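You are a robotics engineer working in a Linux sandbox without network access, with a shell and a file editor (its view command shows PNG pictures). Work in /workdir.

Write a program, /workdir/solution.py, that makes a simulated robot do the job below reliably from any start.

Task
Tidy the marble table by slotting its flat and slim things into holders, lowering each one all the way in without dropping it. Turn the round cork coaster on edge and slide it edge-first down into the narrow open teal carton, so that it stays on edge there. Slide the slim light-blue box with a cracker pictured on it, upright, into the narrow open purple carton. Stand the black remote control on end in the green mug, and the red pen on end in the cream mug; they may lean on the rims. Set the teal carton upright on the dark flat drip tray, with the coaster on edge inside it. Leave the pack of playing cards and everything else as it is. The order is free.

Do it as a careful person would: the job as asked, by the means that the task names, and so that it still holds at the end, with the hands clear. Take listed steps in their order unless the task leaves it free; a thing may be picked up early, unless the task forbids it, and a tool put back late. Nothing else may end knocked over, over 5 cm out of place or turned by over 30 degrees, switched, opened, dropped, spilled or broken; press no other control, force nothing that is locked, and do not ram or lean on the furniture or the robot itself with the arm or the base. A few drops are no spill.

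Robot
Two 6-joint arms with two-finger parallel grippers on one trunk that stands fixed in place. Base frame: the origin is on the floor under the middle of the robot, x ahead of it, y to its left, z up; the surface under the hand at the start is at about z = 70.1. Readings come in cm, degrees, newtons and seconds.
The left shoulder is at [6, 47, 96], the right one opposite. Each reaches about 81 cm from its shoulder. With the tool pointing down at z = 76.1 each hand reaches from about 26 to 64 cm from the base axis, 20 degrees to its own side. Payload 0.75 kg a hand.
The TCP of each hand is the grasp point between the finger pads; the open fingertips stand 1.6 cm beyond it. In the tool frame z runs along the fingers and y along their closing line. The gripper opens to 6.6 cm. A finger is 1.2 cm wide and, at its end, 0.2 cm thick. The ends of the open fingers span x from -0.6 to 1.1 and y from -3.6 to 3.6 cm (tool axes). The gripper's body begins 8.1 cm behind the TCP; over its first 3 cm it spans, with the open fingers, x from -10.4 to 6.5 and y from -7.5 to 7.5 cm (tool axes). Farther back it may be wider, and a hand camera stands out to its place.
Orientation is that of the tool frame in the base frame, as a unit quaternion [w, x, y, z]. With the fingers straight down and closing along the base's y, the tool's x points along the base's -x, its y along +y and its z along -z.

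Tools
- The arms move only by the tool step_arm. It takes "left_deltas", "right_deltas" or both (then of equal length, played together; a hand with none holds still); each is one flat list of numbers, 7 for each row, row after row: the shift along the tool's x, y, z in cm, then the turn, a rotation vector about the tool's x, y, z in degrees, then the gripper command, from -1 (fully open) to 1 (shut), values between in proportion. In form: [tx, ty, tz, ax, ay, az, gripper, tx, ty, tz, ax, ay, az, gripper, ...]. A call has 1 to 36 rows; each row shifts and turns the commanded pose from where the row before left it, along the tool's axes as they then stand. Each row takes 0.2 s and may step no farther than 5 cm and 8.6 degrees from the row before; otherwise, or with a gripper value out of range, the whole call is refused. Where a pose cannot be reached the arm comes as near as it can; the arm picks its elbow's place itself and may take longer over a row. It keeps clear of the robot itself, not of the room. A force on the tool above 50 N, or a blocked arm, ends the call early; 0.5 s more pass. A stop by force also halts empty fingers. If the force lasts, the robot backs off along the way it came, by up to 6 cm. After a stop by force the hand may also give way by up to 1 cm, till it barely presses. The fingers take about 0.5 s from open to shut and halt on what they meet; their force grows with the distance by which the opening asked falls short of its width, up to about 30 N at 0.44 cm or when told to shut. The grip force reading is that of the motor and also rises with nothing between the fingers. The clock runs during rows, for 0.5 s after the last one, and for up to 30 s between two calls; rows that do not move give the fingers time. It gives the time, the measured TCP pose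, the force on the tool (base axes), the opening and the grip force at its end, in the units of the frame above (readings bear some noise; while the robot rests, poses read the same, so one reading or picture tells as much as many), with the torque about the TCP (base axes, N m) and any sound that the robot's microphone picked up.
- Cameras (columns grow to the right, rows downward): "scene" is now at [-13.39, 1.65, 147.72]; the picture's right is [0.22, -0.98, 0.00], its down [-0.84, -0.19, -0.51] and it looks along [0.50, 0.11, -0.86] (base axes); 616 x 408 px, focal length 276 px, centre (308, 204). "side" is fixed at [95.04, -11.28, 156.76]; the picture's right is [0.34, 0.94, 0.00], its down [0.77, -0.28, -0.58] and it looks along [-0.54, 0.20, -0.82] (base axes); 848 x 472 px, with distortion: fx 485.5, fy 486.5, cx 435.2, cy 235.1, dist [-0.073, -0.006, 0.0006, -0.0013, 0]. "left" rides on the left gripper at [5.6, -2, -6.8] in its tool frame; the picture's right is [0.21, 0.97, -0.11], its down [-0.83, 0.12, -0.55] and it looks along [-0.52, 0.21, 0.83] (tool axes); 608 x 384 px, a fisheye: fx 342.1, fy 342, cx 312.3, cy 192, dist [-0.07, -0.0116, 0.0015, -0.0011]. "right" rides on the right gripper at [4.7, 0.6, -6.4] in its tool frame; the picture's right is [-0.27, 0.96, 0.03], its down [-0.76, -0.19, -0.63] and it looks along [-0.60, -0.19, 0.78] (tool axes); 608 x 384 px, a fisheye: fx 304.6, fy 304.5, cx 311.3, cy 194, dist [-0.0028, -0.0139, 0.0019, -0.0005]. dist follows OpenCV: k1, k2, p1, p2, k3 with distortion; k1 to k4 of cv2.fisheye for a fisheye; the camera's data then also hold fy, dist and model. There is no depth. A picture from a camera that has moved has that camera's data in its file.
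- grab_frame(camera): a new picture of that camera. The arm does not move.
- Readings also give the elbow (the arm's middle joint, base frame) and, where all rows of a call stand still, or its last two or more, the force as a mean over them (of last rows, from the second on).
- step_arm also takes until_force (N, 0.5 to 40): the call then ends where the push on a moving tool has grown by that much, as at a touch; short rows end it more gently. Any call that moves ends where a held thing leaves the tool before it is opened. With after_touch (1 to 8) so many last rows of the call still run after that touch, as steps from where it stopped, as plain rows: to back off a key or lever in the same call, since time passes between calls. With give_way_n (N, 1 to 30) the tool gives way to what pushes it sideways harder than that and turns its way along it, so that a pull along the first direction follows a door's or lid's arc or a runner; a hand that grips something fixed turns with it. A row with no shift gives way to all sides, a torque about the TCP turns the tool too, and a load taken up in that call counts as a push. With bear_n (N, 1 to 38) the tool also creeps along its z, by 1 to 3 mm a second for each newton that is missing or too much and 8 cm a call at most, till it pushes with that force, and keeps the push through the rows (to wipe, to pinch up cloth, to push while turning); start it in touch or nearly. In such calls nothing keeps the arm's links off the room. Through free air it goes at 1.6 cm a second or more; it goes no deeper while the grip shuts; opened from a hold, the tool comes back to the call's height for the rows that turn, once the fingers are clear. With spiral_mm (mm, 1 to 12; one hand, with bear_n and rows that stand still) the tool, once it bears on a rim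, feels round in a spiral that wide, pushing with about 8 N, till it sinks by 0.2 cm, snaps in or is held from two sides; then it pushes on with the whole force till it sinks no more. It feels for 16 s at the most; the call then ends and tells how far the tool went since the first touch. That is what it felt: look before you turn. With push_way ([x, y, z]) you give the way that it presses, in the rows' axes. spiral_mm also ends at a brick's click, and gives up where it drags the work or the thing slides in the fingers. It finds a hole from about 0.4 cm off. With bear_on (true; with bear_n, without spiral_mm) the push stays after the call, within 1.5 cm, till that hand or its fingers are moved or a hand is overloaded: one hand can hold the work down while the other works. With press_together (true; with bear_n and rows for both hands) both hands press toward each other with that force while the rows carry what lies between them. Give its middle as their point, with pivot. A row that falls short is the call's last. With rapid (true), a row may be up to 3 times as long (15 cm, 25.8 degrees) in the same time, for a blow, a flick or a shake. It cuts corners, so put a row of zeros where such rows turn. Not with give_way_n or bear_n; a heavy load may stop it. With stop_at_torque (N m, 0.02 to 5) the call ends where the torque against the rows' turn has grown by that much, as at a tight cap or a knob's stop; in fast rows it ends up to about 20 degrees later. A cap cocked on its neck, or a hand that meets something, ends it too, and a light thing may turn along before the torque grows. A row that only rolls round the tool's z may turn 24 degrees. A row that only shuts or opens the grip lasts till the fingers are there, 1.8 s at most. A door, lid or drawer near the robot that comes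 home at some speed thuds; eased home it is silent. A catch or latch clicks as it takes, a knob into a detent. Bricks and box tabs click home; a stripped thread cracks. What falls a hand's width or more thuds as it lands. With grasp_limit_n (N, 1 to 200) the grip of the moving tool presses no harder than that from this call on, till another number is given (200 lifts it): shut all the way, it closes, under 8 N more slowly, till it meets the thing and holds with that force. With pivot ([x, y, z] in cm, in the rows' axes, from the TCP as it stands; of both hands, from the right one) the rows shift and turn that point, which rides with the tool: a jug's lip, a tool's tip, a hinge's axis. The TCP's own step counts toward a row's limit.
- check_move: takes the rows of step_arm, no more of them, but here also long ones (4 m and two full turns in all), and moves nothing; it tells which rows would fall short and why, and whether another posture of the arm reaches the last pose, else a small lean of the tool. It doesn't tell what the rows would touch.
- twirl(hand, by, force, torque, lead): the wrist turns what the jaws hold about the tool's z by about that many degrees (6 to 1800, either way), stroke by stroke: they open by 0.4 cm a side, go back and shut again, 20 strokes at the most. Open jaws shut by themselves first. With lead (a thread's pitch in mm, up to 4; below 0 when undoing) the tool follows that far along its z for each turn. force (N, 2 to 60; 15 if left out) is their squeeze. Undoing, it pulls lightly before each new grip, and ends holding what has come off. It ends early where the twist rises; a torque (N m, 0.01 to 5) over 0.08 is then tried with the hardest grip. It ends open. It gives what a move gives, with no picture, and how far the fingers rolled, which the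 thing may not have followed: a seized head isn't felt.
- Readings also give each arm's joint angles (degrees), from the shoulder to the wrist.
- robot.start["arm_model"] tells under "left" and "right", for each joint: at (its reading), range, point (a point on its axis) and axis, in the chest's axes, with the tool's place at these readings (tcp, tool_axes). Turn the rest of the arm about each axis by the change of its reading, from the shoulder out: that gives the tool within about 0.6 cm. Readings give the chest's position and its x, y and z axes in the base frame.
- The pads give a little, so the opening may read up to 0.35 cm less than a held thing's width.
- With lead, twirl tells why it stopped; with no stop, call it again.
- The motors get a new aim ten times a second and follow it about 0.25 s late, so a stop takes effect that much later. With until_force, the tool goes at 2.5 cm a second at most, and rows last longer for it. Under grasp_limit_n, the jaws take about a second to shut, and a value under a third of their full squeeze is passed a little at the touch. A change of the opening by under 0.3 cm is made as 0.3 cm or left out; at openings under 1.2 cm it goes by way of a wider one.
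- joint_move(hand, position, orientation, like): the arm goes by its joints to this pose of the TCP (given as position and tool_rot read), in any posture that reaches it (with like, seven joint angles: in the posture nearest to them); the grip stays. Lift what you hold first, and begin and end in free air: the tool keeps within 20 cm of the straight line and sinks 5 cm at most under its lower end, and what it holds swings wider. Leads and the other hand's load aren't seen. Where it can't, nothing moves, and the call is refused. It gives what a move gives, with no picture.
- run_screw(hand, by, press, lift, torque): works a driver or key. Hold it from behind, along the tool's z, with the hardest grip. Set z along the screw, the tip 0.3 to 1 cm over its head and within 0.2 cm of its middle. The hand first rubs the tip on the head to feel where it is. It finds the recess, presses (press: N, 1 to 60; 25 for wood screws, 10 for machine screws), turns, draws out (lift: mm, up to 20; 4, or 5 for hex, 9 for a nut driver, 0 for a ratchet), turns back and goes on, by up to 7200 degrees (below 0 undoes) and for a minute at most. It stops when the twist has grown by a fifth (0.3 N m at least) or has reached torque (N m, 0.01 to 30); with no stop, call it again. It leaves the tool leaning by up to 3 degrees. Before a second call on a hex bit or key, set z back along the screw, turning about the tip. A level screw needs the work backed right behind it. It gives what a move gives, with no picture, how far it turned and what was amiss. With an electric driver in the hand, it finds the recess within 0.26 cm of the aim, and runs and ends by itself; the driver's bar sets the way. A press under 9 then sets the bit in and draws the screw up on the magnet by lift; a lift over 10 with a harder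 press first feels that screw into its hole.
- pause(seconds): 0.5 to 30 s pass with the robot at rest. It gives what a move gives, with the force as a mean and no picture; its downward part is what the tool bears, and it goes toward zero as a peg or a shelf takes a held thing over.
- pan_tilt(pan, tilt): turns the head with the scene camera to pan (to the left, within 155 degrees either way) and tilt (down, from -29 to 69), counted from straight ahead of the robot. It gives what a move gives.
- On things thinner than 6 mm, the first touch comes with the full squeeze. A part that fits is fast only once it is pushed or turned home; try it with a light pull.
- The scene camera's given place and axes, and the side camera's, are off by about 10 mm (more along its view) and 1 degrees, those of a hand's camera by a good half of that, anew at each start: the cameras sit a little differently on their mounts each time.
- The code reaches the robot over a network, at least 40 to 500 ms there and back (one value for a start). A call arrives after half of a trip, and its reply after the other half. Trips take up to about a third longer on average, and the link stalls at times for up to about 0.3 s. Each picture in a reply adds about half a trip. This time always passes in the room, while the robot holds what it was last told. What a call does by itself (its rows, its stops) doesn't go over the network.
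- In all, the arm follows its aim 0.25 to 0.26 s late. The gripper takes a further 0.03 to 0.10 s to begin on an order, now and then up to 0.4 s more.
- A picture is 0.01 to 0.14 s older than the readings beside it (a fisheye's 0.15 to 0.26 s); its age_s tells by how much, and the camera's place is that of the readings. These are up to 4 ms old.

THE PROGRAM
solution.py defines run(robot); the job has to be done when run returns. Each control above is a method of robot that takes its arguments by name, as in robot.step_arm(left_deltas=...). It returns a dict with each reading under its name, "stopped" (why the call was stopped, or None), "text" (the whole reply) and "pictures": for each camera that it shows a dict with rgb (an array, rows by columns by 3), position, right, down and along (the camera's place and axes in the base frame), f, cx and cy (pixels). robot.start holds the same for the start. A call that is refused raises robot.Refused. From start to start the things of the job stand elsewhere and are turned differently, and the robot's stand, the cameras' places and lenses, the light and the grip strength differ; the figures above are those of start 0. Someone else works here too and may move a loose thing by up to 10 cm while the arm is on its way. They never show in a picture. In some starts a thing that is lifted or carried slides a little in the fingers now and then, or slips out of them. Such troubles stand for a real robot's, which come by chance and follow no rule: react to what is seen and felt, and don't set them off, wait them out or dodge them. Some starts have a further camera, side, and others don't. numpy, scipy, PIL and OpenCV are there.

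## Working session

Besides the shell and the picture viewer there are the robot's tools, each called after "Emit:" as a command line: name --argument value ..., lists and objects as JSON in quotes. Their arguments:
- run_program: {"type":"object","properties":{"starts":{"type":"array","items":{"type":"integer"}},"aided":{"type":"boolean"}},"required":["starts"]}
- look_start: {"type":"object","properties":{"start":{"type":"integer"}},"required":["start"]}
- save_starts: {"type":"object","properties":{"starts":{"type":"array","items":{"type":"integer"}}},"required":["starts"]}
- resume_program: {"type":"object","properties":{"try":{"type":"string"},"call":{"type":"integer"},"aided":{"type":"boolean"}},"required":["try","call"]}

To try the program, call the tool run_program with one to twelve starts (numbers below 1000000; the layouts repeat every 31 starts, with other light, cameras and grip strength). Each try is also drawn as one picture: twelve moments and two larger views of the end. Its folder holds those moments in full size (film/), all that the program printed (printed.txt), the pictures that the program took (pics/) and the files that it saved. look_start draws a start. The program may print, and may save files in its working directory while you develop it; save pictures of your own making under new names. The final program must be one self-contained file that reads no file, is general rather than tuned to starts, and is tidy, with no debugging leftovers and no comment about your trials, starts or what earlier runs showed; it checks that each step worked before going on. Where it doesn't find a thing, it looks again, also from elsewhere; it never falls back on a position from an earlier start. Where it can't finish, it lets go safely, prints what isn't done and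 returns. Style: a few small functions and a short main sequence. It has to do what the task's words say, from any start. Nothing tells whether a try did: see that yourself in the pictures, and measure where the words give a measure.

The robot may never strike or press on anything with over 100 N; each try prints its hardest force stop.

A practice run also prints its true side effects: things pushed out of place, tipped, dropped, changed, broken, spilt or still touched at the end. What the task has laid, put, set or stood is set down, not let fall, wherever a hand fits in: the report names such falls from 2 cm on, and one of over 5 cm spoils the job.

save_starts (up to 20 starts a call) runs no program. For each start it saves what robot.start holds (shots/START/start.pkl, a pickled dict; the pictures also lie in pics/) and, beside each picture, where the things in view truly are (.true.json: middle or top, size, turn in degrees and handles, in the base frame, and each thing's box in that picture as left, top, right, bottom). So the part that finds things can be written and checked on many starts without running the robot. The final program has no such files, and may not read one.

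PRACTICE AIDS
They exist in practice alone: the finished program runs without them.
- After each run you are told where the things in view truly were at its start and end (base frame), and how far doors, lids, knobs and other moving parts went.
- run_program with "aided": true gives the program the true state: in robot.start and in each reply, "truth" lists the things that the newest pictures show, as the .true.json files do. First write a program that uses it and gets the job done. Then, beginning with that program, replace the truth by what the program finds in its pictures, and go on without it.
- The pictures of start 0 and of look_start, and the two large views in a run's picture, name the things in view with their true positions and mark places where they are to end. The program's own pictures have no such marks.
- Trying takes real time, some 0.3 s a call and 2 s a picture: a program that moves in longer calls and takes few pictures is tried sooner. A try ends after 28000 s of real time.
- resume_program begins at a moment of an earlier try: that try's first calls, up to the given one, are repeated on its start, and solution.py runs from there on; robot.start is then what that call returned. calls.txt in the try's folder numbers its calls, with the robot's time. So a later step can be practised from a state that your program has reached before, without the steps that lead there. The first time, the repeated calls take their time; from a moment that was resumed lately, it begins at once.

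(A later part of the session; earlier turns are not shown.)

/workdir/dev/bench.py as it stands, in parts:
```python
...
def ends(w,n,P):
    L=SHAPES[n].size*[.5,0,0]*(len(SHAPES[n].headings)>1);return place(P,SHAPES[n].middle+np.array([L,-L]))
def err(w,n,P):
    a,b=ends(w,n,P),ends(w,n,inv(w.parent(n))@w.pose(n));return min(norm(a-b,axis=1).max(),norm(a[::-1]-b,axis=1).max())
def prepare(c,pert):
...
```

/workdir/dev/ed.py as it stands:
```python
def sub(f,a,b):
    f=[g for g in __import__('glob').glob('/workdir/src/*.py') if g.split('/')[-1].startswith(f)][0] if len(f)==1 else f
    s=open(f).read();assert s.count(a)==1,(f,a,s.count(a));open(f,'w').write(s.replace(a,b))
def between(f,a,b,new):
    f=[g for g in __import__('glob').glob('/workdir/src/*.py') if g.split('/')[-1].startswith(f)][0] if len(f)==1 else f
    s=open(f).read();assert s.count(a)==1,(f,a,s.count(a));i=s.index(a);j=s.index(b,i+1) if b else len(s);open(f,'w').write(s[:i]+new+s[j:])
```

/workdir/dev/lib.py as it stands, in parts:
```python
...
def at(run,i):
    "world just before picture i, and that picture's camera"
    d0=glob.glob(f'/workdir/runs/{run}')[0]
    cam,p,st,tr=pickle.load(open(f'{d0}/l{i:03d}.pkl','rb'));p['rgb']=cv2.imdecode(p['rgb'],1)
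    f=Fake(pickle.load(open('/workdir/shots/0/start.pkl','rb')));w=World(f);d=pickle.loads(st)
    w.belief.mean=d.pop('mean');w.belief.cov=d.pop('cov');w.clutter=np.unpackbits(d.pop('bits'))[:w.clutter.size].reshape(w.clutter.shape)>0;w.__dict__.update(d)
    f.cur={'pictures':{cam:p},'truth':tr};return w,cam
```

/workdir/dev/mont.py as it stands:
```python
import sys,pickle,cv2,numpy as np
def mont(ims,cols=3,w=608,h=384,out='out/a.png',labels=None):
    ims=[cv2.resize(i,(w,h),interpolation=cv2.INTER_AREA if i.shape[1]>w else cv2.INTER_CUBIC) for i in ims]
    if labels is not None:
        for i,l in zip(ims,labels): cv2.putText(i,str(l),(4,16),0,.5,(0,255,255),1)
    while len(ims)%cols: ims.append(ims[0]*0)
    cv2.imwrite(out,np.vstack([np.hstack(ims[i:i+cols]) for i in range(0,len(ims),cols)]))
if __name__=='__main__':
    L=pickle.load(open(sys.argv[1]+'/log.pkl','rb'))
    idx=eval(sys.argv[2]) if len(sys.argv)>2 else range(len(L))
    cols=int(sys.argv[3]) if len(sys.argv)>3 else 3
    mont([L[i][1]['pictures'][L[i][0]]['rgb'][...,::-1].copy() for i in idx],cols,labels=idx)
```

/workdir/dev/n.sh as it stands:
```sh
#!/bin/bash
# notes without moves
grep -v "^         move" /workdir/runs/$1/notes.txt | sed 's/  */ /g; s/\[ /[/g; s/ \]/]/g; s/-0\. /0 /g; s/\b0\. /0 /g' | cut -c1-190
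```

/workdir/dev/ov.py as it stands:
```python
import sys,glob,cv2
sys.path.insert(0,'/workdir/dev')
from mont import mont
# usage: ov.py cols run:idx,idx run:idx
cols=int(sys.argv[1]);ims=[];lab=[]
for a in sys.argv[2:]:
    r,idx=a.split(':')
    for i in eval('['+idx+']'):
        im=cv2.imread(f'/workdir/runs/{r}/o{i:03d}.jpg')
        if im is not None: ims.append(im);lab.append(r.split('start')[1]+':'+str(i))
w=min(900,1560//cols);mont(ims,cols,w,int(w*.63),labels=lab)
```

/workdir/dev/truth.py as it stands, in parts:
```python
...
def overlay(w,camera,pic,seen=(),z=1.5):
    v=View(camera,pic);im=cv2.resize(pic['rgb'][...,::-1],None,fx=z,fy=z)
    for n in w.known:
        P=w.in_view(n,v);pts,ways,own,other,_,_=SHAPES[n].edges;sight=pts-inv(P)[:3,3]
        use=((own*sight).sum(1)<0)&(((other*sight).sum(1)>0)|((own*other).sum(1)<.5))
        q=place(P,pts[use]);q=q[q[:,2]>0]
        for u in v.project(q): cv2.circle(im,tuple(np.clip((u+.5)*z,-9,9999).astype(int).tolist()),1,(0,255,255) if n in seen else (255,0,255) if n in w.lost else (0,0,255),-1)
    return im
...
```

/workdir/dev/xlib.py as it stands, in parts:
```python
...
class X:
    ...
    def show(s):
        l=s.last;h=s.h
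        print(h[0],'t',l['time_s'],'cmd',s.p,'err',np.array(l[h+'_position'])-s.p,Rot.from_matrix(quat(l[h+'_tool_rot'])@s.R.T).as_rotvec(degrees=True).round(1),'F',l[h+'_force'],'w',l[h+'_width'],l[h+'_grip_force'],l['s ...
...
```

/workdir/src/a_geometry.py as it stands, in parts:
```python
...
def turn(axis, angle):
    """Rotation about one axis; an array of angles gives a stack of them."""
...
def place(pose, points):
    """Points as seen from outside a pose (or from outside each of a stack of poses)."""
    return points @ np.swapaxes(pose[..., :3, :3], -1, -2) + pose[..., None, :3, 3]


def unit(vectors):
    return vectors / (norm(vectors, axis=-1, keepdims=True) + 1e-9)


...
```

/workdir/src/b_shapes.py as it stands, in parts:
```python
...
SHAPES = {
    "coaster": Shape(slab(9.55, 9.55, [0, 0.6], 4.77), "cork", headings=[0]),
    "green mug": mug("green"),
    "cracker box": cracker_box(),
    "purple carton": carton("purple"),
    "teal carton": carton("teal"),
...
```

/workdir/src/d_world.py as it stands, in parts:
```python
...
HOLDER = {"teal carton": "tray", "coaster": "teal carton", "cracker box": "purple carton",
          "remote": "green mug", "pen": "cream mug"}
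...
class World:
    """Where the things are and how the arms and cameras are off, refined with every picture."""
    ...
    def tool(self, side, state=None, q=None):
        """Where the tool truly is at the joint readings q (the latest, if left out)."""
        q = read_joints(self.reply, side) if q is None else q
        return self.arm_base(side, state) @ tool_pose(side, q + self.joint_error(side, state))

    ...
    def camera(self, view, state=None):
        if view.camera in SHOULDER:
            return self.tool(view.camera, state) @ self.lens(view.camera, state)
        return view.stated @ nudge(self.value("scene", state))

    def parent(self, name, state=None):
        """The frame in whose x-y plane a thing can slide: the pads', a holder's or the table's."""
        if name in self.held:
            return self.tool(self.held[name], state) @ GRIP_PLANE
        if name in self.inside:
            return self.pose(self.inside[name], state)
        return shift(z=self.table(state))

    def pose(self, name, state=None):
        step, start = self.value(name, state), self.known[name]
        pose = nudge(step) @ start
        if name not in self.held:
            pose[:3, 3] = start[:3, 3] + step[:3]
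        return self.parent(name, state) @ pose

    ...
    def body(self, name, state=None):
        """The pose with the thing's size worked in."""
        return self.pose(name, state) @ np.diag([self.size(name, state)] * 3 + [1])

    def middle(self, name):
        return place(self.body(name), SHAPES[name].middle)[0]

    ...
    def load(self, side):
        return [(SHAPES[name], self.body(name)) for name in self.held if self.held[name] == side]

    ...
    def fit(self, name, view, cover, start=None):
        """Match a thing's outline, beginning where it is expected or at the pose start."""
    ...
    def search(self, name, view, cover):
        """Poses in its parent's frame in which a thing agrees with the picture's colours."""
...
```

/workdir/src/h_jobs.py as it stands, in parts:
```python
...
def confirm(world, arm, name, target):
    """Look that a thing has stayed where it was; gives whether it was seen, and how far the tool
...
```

```bash
cd /workdir && export OMP_NUM_THREADS=1; dev/n.sh 017_start25 | sed -n '/pic 86/,/pic 104/p' | cut -c1-140; cat dev/bench.py dev/bv.py; python3 - <<'E'
import json,glob
for f in glob.glob('shots/0/pics/*scene*.true.json'):
    d=json.load(open(f))
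    for t in (d if isinstance(d,list) else d.get('things',[])):
        if t['name'] in('pen','remote control'): print(t)
E
python3 dev/ov.py 2 017_start25:89,90,101,102
```

```text
 pic 86 l 532 teal crea pen* tray T:[-3.1 0 3.8] err [0.1 -0.1 -0.1] tilt 90 z82.6
confirm cream mug True [-0.1 0 0 0.1 -0.2 0.] [0 -0.1 0 0.4 -0.1 -0.1]
 pic 87 r 540 crac purp crea pen* tray T:[-3.2 0 3.8] err [0 -0.1 -0.2] tilt 90 z79.4
 pic 88 l 540 teal crea pen* tray T:[-3.2 0 3.8] err [0 -0.1 -0.1] tilt 90 z79.4
confirm cream mug True [0 0 0 -0.1 0 0.2] [-5.8 0.1 4.2 -0.4 0 0.2]
 pic 89 r 545 crac purp crea pen* tray NEW pen [0.3 2.3 -0.2] T:[-3.2 0.1 3.7] err [-1.2 0.1 -2.3] tilt 90 z73.5
 pic 90 l 545 teal crea tray T:[-3.2 0.1 3.7] err [-1.2 0.1 -2.3] tilt 90 z73.5
confirm cream mug True [0.8 0 -1. -1.1 -21. 0.2] [-0.2 0 -0.2 -1.1 -20.9 0.]
! SETBACK slot_in the cream mug or the load has shifted
> slot_in pen
 pic 91 r 572 coas crac purp teal crea pen* tray T:[-3.1 -0.1 3.9] err [-1.2 -0.1 -1.9] tilt 71 z86.3
 pic 92 r 586 coas crac purp teal crea pen* tray NEW pen [-2.1 -0.2 -1.5] T:[-3.1 -0.1 3.8] err [1.4 0 -1.9] tilt 73 z87.1
 pic 93 l 586 crac purp crea pen* NEW pen [0.2 -0.1 2.2] T:[-3.1 -0.1 3.8] err [0.1 -0.2 -0.1] tilt 73 z87.1
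confirm cream mug True [-0.3 0 0.9 0.8 20.6 -0.1] [-7.6 -0.2 12.8 0.7 20.9 0.4]
! SETBACK slot_in the cream mug or the load has shifted
> slot_in pen
 pic 94 r 609 gree crea pen* T:[-3.2 -0.1 3.8] err [0 -0.1 -0.1] tilt 64 z81.1
 pic 95 r 622 coas crac purp teal crea pen* tray T:[-3. -0.1 3.7] err [0.1 -0.1 -0.2] tilt 89 z86.5
 pic 96 l 622 coas teal crea pen* tray T:[-3.1 -0.1 3.8] err [0 -0.1 -0.] tilt 89 z86.5
confirm cream mug True [-0.1 0 0 0.3 0.6 -0.1] [-11.6 -0.8 8.3 1.4 0.2 0.5]
 pic 97 r 629 crac purp teal crea pen* tray T:[-3.2 -0.1 3.7] err [-0.1 -0.1 -0.1] tilt 90 z82.4
 pic 98 l 629 coas teal crea pen* tray T:[-3.2 -0.1 3.8] err [-0.1 -0.1 -0.1] tilt 90 z82.4
confirm cream mug True [0 0 0 -0.1 -0.1 -0.2] [0 -0.1 0 0 -0.3 -0.2]
 pic 99 r 636 crac purp crea pen* tray T:[-3.2 0 3.8] err [-0.1 0 -0.1] tilt 89 z78.8
 pic 100 l 636 coas teal crea pen* tray T:[-3.2 0 3.8] err [0 -0.1 -0.1] tilt 89 z78.8
confirm cream mug True [0.1 0 0 0 -0.2 0.2] [-5.3 0.2 4. -0.2 0.3 0.1]
 pic 101 r 641 purp crea pen* tray NEW pen [0.3 2. 0.4] T:[-3.2 0 3.8] err [-1.6 0.1 -1.6] tilt 89 z73.0
 pic 102 l 641 coas teal crea pen* tray NEW pen [-0.3 -2. -0.6] T:[-3.2 0 3.8] err [0.2 0 -0.2] tilt 89 z73.0
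confirm cream mug True [0.2 0 -0.2 0.1 0.4 -0.] [-0.5 0.3 0.4 -0.4 0.7 -0.2]
> let_go pen cream mug
 pic 103 l 650 coas teal crea pen tray 
 pic 104 s 669 coas gree crac purp teal crea remo pen tray 
# bench.py kind runs [names]: kind in loose, held, inside; perturbs the belief and sees what a look makes of it
exec(open('/workdir/dev/lib.py').read())
import re,os,collections,multiprocessing as mp
BAD={'014_start6':55,'014_start7':55,'014_start8':51,'013_start8':14,'014_start12':63}
def cases(pattern):
    out=[]
    for d in sorted(sum((glob.glob('/workdir/runs/'+p) for p in pattern.split(',')),[])):
        run=os.path.basename(d);phase=None
        for line in open(d+'/notes.txt'):
            m=re.match(r'> (\w+) (teal carton|coaster|cracker box|remote|pen)',line)
            if m: phase,name=m.groups();k=0
            if line.startswith(('> survey','! SET')): phase=None
            m=re.match(r'  pic (\d+) (\w)',line)
            if m and phase:
                i=int(m[1]);held='T:' in line or '*' in line;k+=1
                if i>=BAD.get(run,999) or 'NEW '+name in line or (run,i) in(('014_start10',18),('014_start10',19),('014_start9',55)) or not os.path.exists(f'{d}/l{i:03d}.pkl'): continue
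                if phase=='pick' and not held: out.append(('loose',run,i,name,m[2],k))
                if phase=='slot_in': out.append(('holder',run,i,HOLDER[name],m[2],k))
                if held: out.append(('held',run,i,name,m[2],k*(phase!='pick')))
                if phase=='let_go' and name!='teal carton': out.append(('inside',run,i,name,m[2],k))
    return out
def ends(w,n,P):
    L=SHAPES[n].size*[.5,0,0]*(len(SHAPES[n].headings)>1);return place(P,SHAPES[n].middle+np.array([L,-L]))
def err(w,n,P):
    a,b=ends(w,n,P),ends(w,n,inv(w.parent(n))@w.pose(n));return min(norm(a-b,axis=1).max(),norm(a[::-1]-b,axis=1).max())
def prepare(c,pert):
    kind,run,i,n,cam,k=c;w,camera=at(run,i);r=np.random.default_rng(i*7+len(run)+int(run[-1]))
    P=inv(w.parent(n))@w.pose(n)
    if pert:
        a=r.uniform(0,6.3)
        if kind=='held':
            d=r.uniform(0,1.2);M=shift(d*np.cos(a),d*np.sin(a))@turn(Z,r.choice([-1,1])*r.uniform(6,30))
        else:
            d=r.uniform(2.5,10);M=shift(d*np.cos(a),d*np.sin(a))
        for m in [n]+['purple carton']*(n=='coaster' and kind=='loose'): w.known[m]=M@w.known[m]
    return w,camera,P
def one(c):
    res=[]
    for pert in ([0] if c[0]=='inside' else [0,1]):
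        w,camera,P=prepare(c,pert);n=c[3]
        if (c[0]=='held')!=(n in w.held): return c,['skip']
        seen=w.look(camera);e=err(w,n,P)
        res.append(('lost' if n in w.lost else 'unseen') if n not in seen else 'ok' if e<1.3 or c[0]=='inside' else 'FALSE')
    return c,res
if __name__=='__main__':
    C=[c for c in cases(sys.argv[2]) if c[0] in sys.argv[1].split(',') and (len(sys.argv)<4 or c[3][:4] in sys.argv[3:] or c[3] in sys.argv[3:])];t=time.time()
    R=mp.Pool(2).map(one,C,4);pickle.dump(R,open('/workdir/out/bench.pkl','wb'));T=collections.defaultdict(lambda:[collections.Counter(),collections.Counter()])
    for c,r in R:
        for j,x in enumerate(r): T[c[0],c[3],'scene' if c[4]=='s' else 'hand'][j][x]+=1
    for k in sorted(T): print(*k,'|',' '.join(f'{a}:{b}' for a,b in sorted(T[k][0].items())),'| moved',' '.join(f'{a}:{b}' for a,b in sorted(T[k][1].items())))
    print(len(C),round(time.time()-t),'s')
# show bench cases: bv.py name cam(s/h) pert outcome [skip] [count]
import sys;A=sys.argv[1:];sys.argv=sys.argv[:1];__name__='x';exec(open('/workdir/dev/bench.py').read())
R=pickle.load(open('/workdir/out/bench.pkl','rb'));pert=int(A[2])
C=[c for c,r in R if any(c[3].startswith(a) for a in A[0].split(',')) and (A[1]=='a' or (c[4]=='s')==(A[1]=='s')) and len(r)>pert and r[pert] in A[3].split(',')]
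k=int(A[4]) if len(A)>4 else 0;N=int(A[5]) if len(A)>5 else 12;C=C[k::max(1,len(C)//N)][:N];ims=[];lab=[]
for c in C:
    w,camera,P=prepare(c,pert);msg=[]
    def TRACE(w,name,view,fit,proof,pose,std):
        if name==c[3]: msg.append('[e%.1f was%.2f s%.2f sh%.2f m%.2f su%.0f]'%(norm(ends(w,name,P).mean(0)-ends(w,name,pose).mean(0)),std,fit.support,fit.share,fit.match,fit.surprise))
    seen=w.look(camera);ims.append(overlay(w,camera,w.robot.cur['pictures'][camera],seen));lab.append(f'{c[1][1:3]}_{c[1][9:]}:{c[2]} k{c[5]}');print(lab[-1],*msg[:2])
mont(ims,4,390,246,labels=lab)
{'name': 'remote control', 'centre': [34.2, -9.4, 71.0], 'size': [4.6, 17.5, 1.7], 'yaw': -1.0, 'tilt': 0, 'foot_top_z': [70.1, 71.8], 'box': [348, 194, 403, 217]}
{'name': 'pen', 'centre': [29.0, 21.5, 70.6], 'size': [14.2, 1.2, 1.0], 'yaw': -50.0, 'tilt': 0, 'foot_top_z': [70.1, 71.1], 'box': [258, 192, 298, 210]}
```

View /workdir/out/a.png

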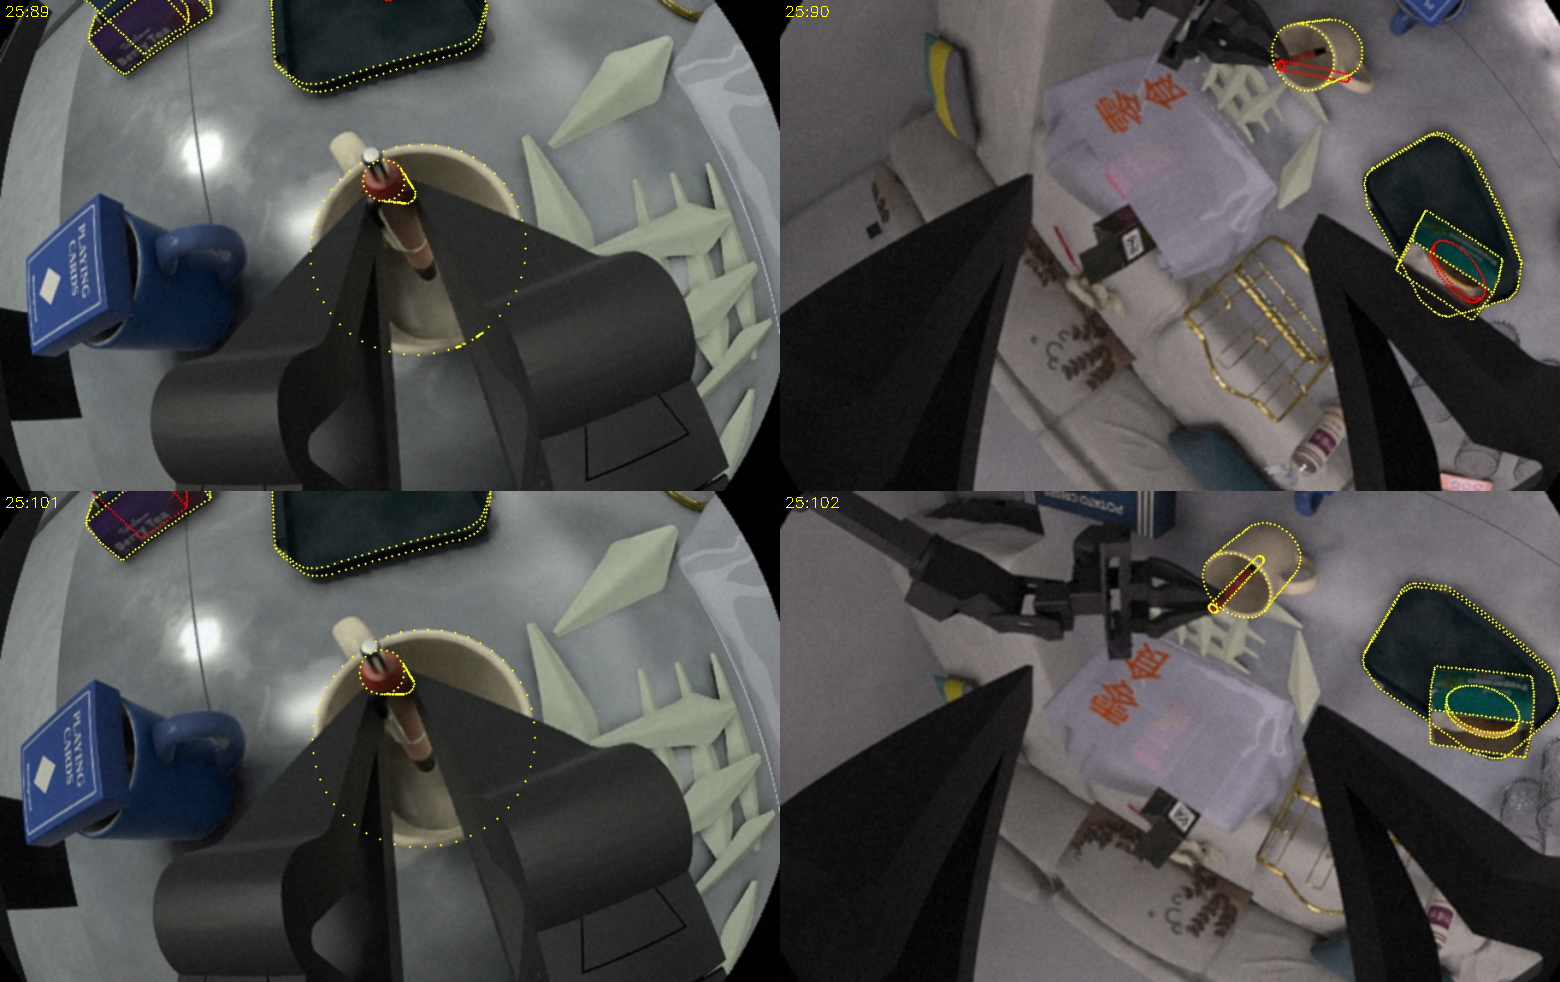

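```bash
cd /workdir && export OMP_NUM_THREADS=1; cat > dev/b2.py <<'E'
# b2.py kind runs [names]: whole confirm steps with a perturbed belief
import sys;_n=__name__;__name__='x';exec(open('/workdir/dev/bench.py').read());__name__=_n
def groups(pattern):
    out=[]
    for d in sorted(sum((glob.glob('/workdir/runs/'+p) for p in pattern.split(',')),[])):
        run=os.path.basename(d);phase=None;cur=[];t0=None
        for line in open(d+'/notes.txt'):
            m=re.match(r'> (\w+) (teal carton|coaster|cracker box|remote|pen)',line)
            if m: phase,name=m.groups();k=0
            if line.startswith('         move'): cur=[];new=False
            m=re.match(r'  (?:pic|spare) (\d+) (\w)',line)
            if m:
                cur.append((int(m[1]),m[2]));e=re.search(r'err \[(.*?)\]',line)
                if phase: new=new or 'NEW '+name in line or 'LOST' in line or bool(e and norm(np.array(e[1].split(),float))>1.2)
            if line.startswith('confirm') and cur:
                k+=1
                if not new:
                    if phase=='slot_in': out+=[('held',run,cur,name,name,k),('holder',run,cur,HOLDER[name],name,k)]
                    else: out.append(('loose',run,cur,name,name,k))
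                cur=[]
    return out
class Shelf:
    def __init__(s,run,pics):
        s.p={}
        for i,_ in pics:
            cam,p,st,tr=pickle.load(open(f'/workdir/runs/{run}/l{i:03d}.pkl','rb'));p['rgb']=cv2.imdecode(p['rgb'],1);s.p[cam]=p
    def grab_frame(s,camera): return {'pictures':s.p}
def play(c,pert,show=None):
    kind,run,pics,n,job,k=c;w,camera,P=prepare((kind,run,pics[0][0],n,pics[0][1],k),pert);w.robot=Shelf(run,pics);seen=set()
    def look(cam):
        if cam not in w.robot.p: return set()
        s=World.look(w,cam);seen.update(s)
        if show is not None: show.append(overlay(w,cam,w.robot.p[cam],s))
        return s
    w.look=look;a=type('A',(),{'side':w.held.get(job,camera)})
    with suppress(Setback): confirm(w,a,HOLDER[job] if kind!='loose' else n,lambda:np.eye(4))
    e=err(w,n,P)
    return ('lost' if n in w.lost else 'unseen' if n not in seen else 'ok' if e<1.3 else 'FALSE'),e
def two(c): return c,[play(c,p)[0] for p in(0,1)]
if __name__=='__main__':
    C=[c for c in groups(sys.argv[2]) if c[0] in sys.argv[1].split(',') and (len(sys.argv)<4 or c[3][:4] in sys.argv[3:] or c[3] in sys.argv[3:])];t=time.time()
    R=mp.Pool(2).map(two,C,4);pickle.dump(R,open('/workdir/out/b2.pkl','wb'));T=collections.defaultdict(lambda:[collections.Counter(),collections.Counter()])
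    for c,r in R:
        for j,x in enumerate(r): T[c[0],c[3],'early' if c[5]<3 else 'late'][j][x]+=1
    for k in sorted(T): print(*k,'|',' '.join(f'{a}:{b}' for a,b in sorted(T[k][0].items())),'| moved',' '.join(f'{a}:{b}' for a,b in sorted(T[k][1].items())))
    print(len(C),round(time.time()-t),'s')
E
cat > dev/bv2.py <<'E'
# bv2.py names pert outcomes maxk [skip] [count]
import sys;A=sys.argv[1:];sys.argv=sys.argv[:1];__name__='y';exec(open('/workdir/dev/b2.py').read())
R=pickle.load(open('/workdir/out/b2.pkl','rb'));pert=int(A[1])
C=[c for c,r in R if any(c[3].startswith(a) for a in A[0].split(',')) and r[pert] in A[2].split(',') and c[5]<=int(A[3])]
k=int(A[4]) if len(A)>4 else 0;N=int(A[5]) if len(A)>5 else 6;C=C[k::max(1,len(C)//N)][:N];ims=[];lab=[]
for c in C:
    msg=[];P=prepare((c[0],c[1],c[2][0][0],c[3],0,0),0)[2]
    def TRACE(w,name,view,fit,proof,pose,std):
        if name==c[3]: msg.append('[%s e%.1f was%.2f s%.2f sh%.2f m%.2f su%.0f]'%(view.camera[0],norm(ends(w,name,P).mean(0)-ends(w,name,pose).mean(0)),std,fit.support,fit.share,fit.match,fit.surprise))
    s=[];r=play(c,pert,s);s=s[:2];ims+=s;lab+=[f'{c[1][1:3]}_{c[1][9:]}:{c[2][0][0]} k{c[5]}']*len(s);print(lab[-1],r[0],round(r[1],1),*msg[:3])
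mont(ims,4,390,246,labels=lab)
E
timeout 570 python3 dev/b2.py held '016*,017*' | head -30
```

```text
held coaster early | ok:30 | moved ok:30
held coaster late | ok:29 | moved FALSE:1 ok:28
held cracker box early | ok:29 | moved ok:29
held cracker box late | ok:30 | moved FALSE:7 ok:23
held pen early | ok:34 | moved FALSE:2 ok:32
held pen late | ok:32 | moved FALSE:4 ok:28
held remote early | ok:28 unseen:2 | moved FALSE:10 ok:19 unseen:1
held remote late | ok:29 unseen:2 | moved FALSE:13 ok:11 unseen:7
held teal carton early | ok:30 | moved FALSE:1 ok:29
held teal carton late | ok:16 | moved FALSE:1 ok:15
291 392 s
```

```bash
cd /workdir && export OMP_NUM_THREADS=1; python3 dev/bv2.py remote 1 FALSE,unseen 2 0 8 | cut -c1-200 | head
```

```text
16_6:74 k2 FALSE 1.8 [r e3.0 was-0.08 s0.61 sh0.79 m0.61 su8] [l e1.9 was0.61 s0.89 sh0.72 m0.71 su3]
16_9:74 k1 FALSE 3.3 [r e1.6 was0.38 s0.27 sh0.99 m0.62 su0] [l e0.8 was-0.08 s0.00 sh0.00 m0.00 su0]
16_9:78 k2 FALSE 4.5 [r e1.2 was0.38 s0.30 sh0.99 m0.68 su1] [l e2.8 was0.11 s0.50 sh0.12 m0.08 su1]
17_14:72 k2 FALSE 1.6 [r e0.8 was0.13 s0.42 sh0.82 m0.58 su0] [l e1.7 was-0.03 s0.68 sh0.52 m0.43 su4]
17_16:69 k2 unseen 2.5 [r e1.8 was0.27 s0.35 sh0.97 m0.89 su1] [l e4.3 was0.11 s0.42 sh0.54 m0.47 su8]
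17_17:71 k1 FALSE 5.7 [r e1.3 was0.14 s0.28 sh0.95 m0.57 su2] [l e0.8 was0.56 s0.62 sh0.31 m0.17 su0]
17_17:73 k2 FALSE 2.8 [r e0.7 was0.29 s0.25 sh0.95 m0.61 su1] [l e0.8 was0.60 s0.61 sh0.38 m0.23 su2]
17_18:68 k1 FALSE 3.4 [r e1.1 was0.32 s0.37 sh0.67 m0.60 su1] [l e1.3 was0.20 s0.55 sh0.57 m0.57 su0]
```

View /workdir/out/a.png

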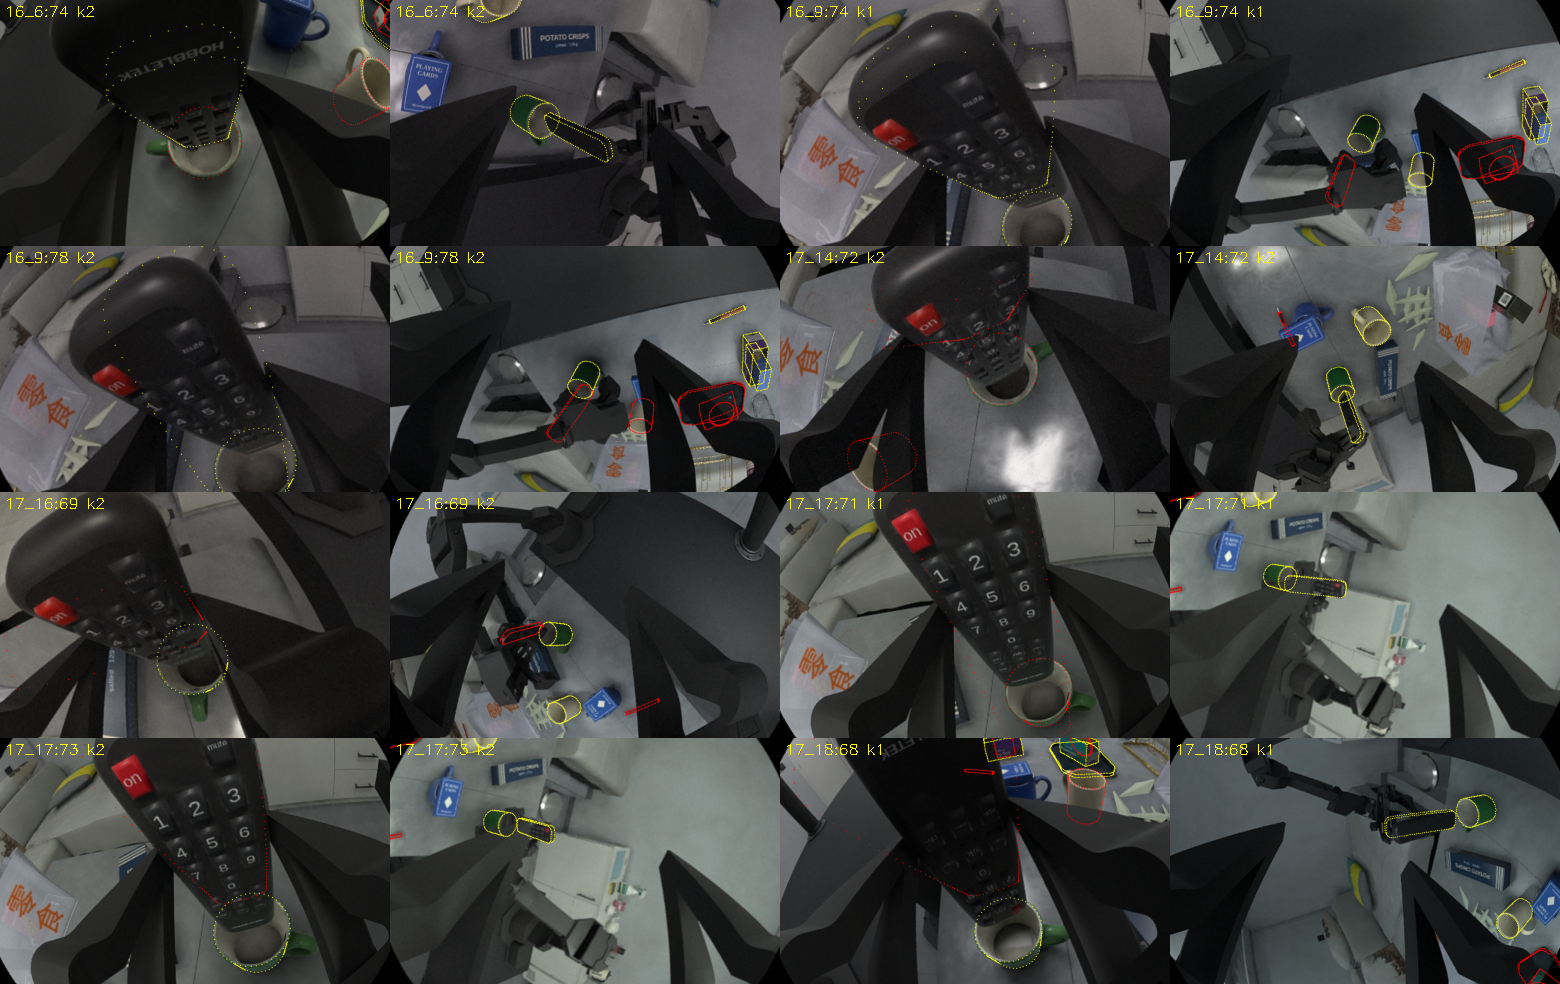

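```bash
cd /workdir && export OMP_NUM_THREADS=1; cat > dev/t1.py <<'E'
# t1.py name run:i,j ... : what the tracker weighs
exec(open('/workdir/dev/lib.py').read())
N=sys.argv[1]
for a in sys.argv[2:]:
    run,I=a.split(':')
    for i in map(int,I.split(',')):
        w,cam=at(run,i);m0=w.middle(N) if N in w.known else 0
        def TRACE(w,name,view,fit,proof,pose,std):
            if name==N: print('   try',(place(w.parent(name)@pose,SHAPES[name].middle)[0]-m0).round(1),'s%.2f sh%.2f m%.2f su%.0f'%(fit.support,fit.share,fit.match,fit.surprise))
        _t=World.track
        def tr(w,name,view,cover):
            if name==N and N in w.known: f=w.fit(name,view,cover);print(run,i,cam,'std s%.2f sh%.2f m%.2f su%.0f'%(f.support,f.share,f.match,f.surprise))
            return _t(w,name,view,cover)
        World.track=tr;s=w.look(cam);World.track=_t;print('   ->',N in s,(w.middle(N)-m0).round(1) if N in w.known else '')
E
python3 dev/t1.py pen 017_start25:87,89,90,91,92,101 | head -30
cat > dev/g5.py <<'E'
exec(open('/workdir/dev/lib.py').read())
import os
for d in sorted(glob.glob('runs/'+sys.argv[1])):
    n=len(glob.glob(d+'/l[0-9]*.pkl'));hi={}
    for i in range(20,n,2):
        w,c=at(os.path.basename(d),i)
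        for k in w.inside: hi[k]=max(hi.get(k,-9),place(inv(w.parent(k))@w.body(k),SHAPES[k].corners)[:,2].min())
    print(d[5:],{k[:4]:round(float(v),1) for k,v in hi.items()})
E
python3 dev/g5.py '01[67]*' | head -20
```

```text
017_start25 87 right std s0.62 sh0.87 m0.08 su0
   try [0.4 2.6 0.5] s0.33 sh1.00 m0.66 su1
   -> True [0. 0. 0.]
017_start25 89 right std s0.28 sh0.85 m-0.20 su0
   try [ 0.3  1.9 -1. ] s0.63 sh0.91 m0.38 su2
   -> True [ 0.3  2.3 -0.2]
017_start25 90 left std s0.17 sh0.79 m-0.46 su3
   try [-0.3 -2.1  0.5] s0.48 sh0.80 m0.35 su0
   -> False [-0.  0. -0.]
017_start25 91 right std s0.39 sh0.92 m0.70 su1
   try [-1.8 -0.5 -0.5] s0.49 sh0.75 m0.51 su2
   -> True [ 0.1 -0.2  0.2]
017_start25 92 right std s0.36 sh0.93 m0.71 su0
   try [-2.3 -0.2 -1.3] s0.67 sh0.76 m0.63 su0
   -> True [-2.1 -0.2 -1.5]
017_start25 101 right std s0.28 sh0.88 m-0.21 su0
   try [0.3 1.9 0.5] s0.54 sh0.93 m0.41 su0
   -> True [0.3 2.  0.4]
016_start6 {'coas': -0.0, 'crac': 0.6, 'remo': 0.8, 'pen': 2.1}
016_start7 {'coas': 0.2, 'crac': 0.4, 'remo': 0.9, 'pen': 2.6}
016_start8 {'coas': 0.9, 'crac': 0.3, 'remo': 0.6, 'pen': 2.8}
016_start9 {'coas': 0.5, 'crac': 0.3, 'remo': 1.8, 'pen': 1.9}
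017_start14 {'coas': 0.2, 'crac': 0.3, 'remo': 0.8, 'pen': 2.6}
017_start15 {'coas': 1.0, 'crac': 0.3, 'remo': 0.7, 'pen': 2.2}
017_start16 {'coas': 0.2, 'crac': 0.3, 'remo': 0.9, 'pen': 1.9}
017_start17 {'coas': 0.5, 'crac': 0.4, 'remo': 0.7, 'pen': 2.8}
017_start18 {'coas': 0.8, 'crac': 0.3, 'remo': 1.0, 'pen': 2.0}
017_start19 {'coas': 0.5, 'crac': 0.2, 'remo': 0.9, 'pen': 2.0}
017_start20 {'coas': 0.5, 'crac': 0.3, 'remo': 0.7, 'pen': 1.7}
017_start21 {'coas': 0.5, 'crac': 0.4, 'remo': 0.6, 'pen': 1.9}
017_start23 {'coas': 0.6, 'crac': 0.4, 'remo': 0.8, 'pen': 2.7}
017_start24 {'coas': 0.3, 'crac': 0.3, 'remo': 0.7, 'pen': 3.4}
017_start25 {'coas': 0.2, 'crac': 0.3, 'remo': 0.7, 'pen': 2.1}
017_start26 {'coas': -0.1, 'crac': 0.3, 'remo': 0.8, 'pen': 1.9}
```

```bash
cd /workdir && export OMP_NUM_THREADS=1; cp -r src /tmp/src_v1; python3 - <<'E'
exec(open('dev/ed.py').read())
sub('d','''        if name in self.held:
            start = inv(self.parent(name)) @ self.body(name)
''','''        if self.held.get(name) == view.camera:
            return []
        if name in self.held:
            start = inv(self.parent(name)) @ self.body(name)
''')
E
timeout 570 python3 dev/b2.py held '016*,017*' | head -30
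```

```text
held coaster early | ok:30 | moved ok:30
held coaster late | ok:29 | moved FALSE:2 ok:27
held cracker box early | ok:29 | moved FALSE:1 ok:28
held cracker box late | ok:30 | moved FALSE:7 ok:22 unseen:1
held pen early | ok:34 | moved FALSE:1 ok:32 unseen:1
held pen late | ok:32 | moved FALSE:5 ok:24 unseen:3
held remote early | ok:28 unseen:2 | moved FALSE:9 ok:20 unseen:1
held remote late | ok:29 unseen:2 | moved FALSE:12 ok:11 unseen:8
held teal carton early | ok:30 | moved FALSE:1 ok:29
held teal carton late | ok:16 | moved FALSE:1 ok:15
291 381 s
```

```bash
cd /workdir && export OMP_NUM_THREADS=1; cat > dev/g6.py <<'E'
# true minus believed offset of the held thing from its holder when entering, in the tool's sideways / forward / up directions
exec(open('/workdir/dev/lib.py').read())
import os,re
TN={'remote':'remote control','teal carton':'peppermint tea box','purple carton':'berry tea box','tray':'drip tray'}
rows={}
for d in sorted(glob.glob('runs/'+sys.argv[1])):
    run=os.path.basename(d);pics=[]
    for l in open(d+'/notes.txt'):
        m=re.match(r'  pic (\d+)',l)
        if m: pics.append(int(m[1]))
        m=re.match(r'> let_go (coaster|cracker box|remote|pen) \w',l)
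        if m:
            n=m[1];h=HOLDER[n];w,c=at(run,pics[-1]);T=[]
            for i in pics[::-1][:6]: T+=pickle.load(open(f'{d}/l{i:03d}.pkl','rb'))[3] or []
            a=[t for t in T if t['name']==TN.get(n,n)]
            if 'mug' in h: b=[np.array(t['centre'])-1.8*turn(Z,t['yaw'])[:3,0] for t in T if t['name']=='mug' and 'centre' in t];b=[x for x in b if norm(x-w.middle(h))<6]
            else: b=[np.array(t['centre']) for t in T if t['name']==TN[h]]
            if not a or not b: continue
            e=(a[0]['centre']-b[0])-(w.middle(n)-w.middle(h));y=unit(w.tool(w.held[n])[:3,1]*[1,1,0]);f=np.cross(y,[0,0,1])
            tilt=np.degrees(np.arccos(abs(w.pose(n)[2,2])));tt=a[0]['tilt'];tt=min(tt,180-tt)
            rows.setdefault(n,[]).append((e@y,e@f,e[2],tt-tilt,run))
for n,r in rows.items():
    A=np.array([x[:4] for x in r]);print(n,len(r),'mean',A.mean(0),'sd',A.std(0),'max',np.abs(A).max(0),[r[i][4] for i in np.abs(A).argmax(0)[:3]])
E
python3 dev/g6.py '01[67]*' | head
```

```text
coaster 16 mean [-0.11 -0.14  0.16  0.14] sd [0.16 0.24 0.1  0.53] max [0.31 0.67 0.29 1.33] ['017_start16', '017_start25', '017_start26']
cracker box 16 mean [ 0.01 -0.03  0.18  0.36] sd [0.13 0.1  0.06 0.53] max [0.33 0.17 0.29 1.39] ['017_start20', '017_start25', '016_start8']
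remote 16 mean [-0.01  0.08  0.25 -0.76] sd [0.1  0.14 0.3  2.24] max [0.26 0.34 0.68 6.47] ['016_start9', '016_start9', '016_start9']
pen 16 mean [-0.    0.11  0.39  1.02] sd [0.17 0.53 0.52 4.89] max [ 0.4   2.12  1.14 19.72] ['016_start6', '017_start25', '016_start6']
```

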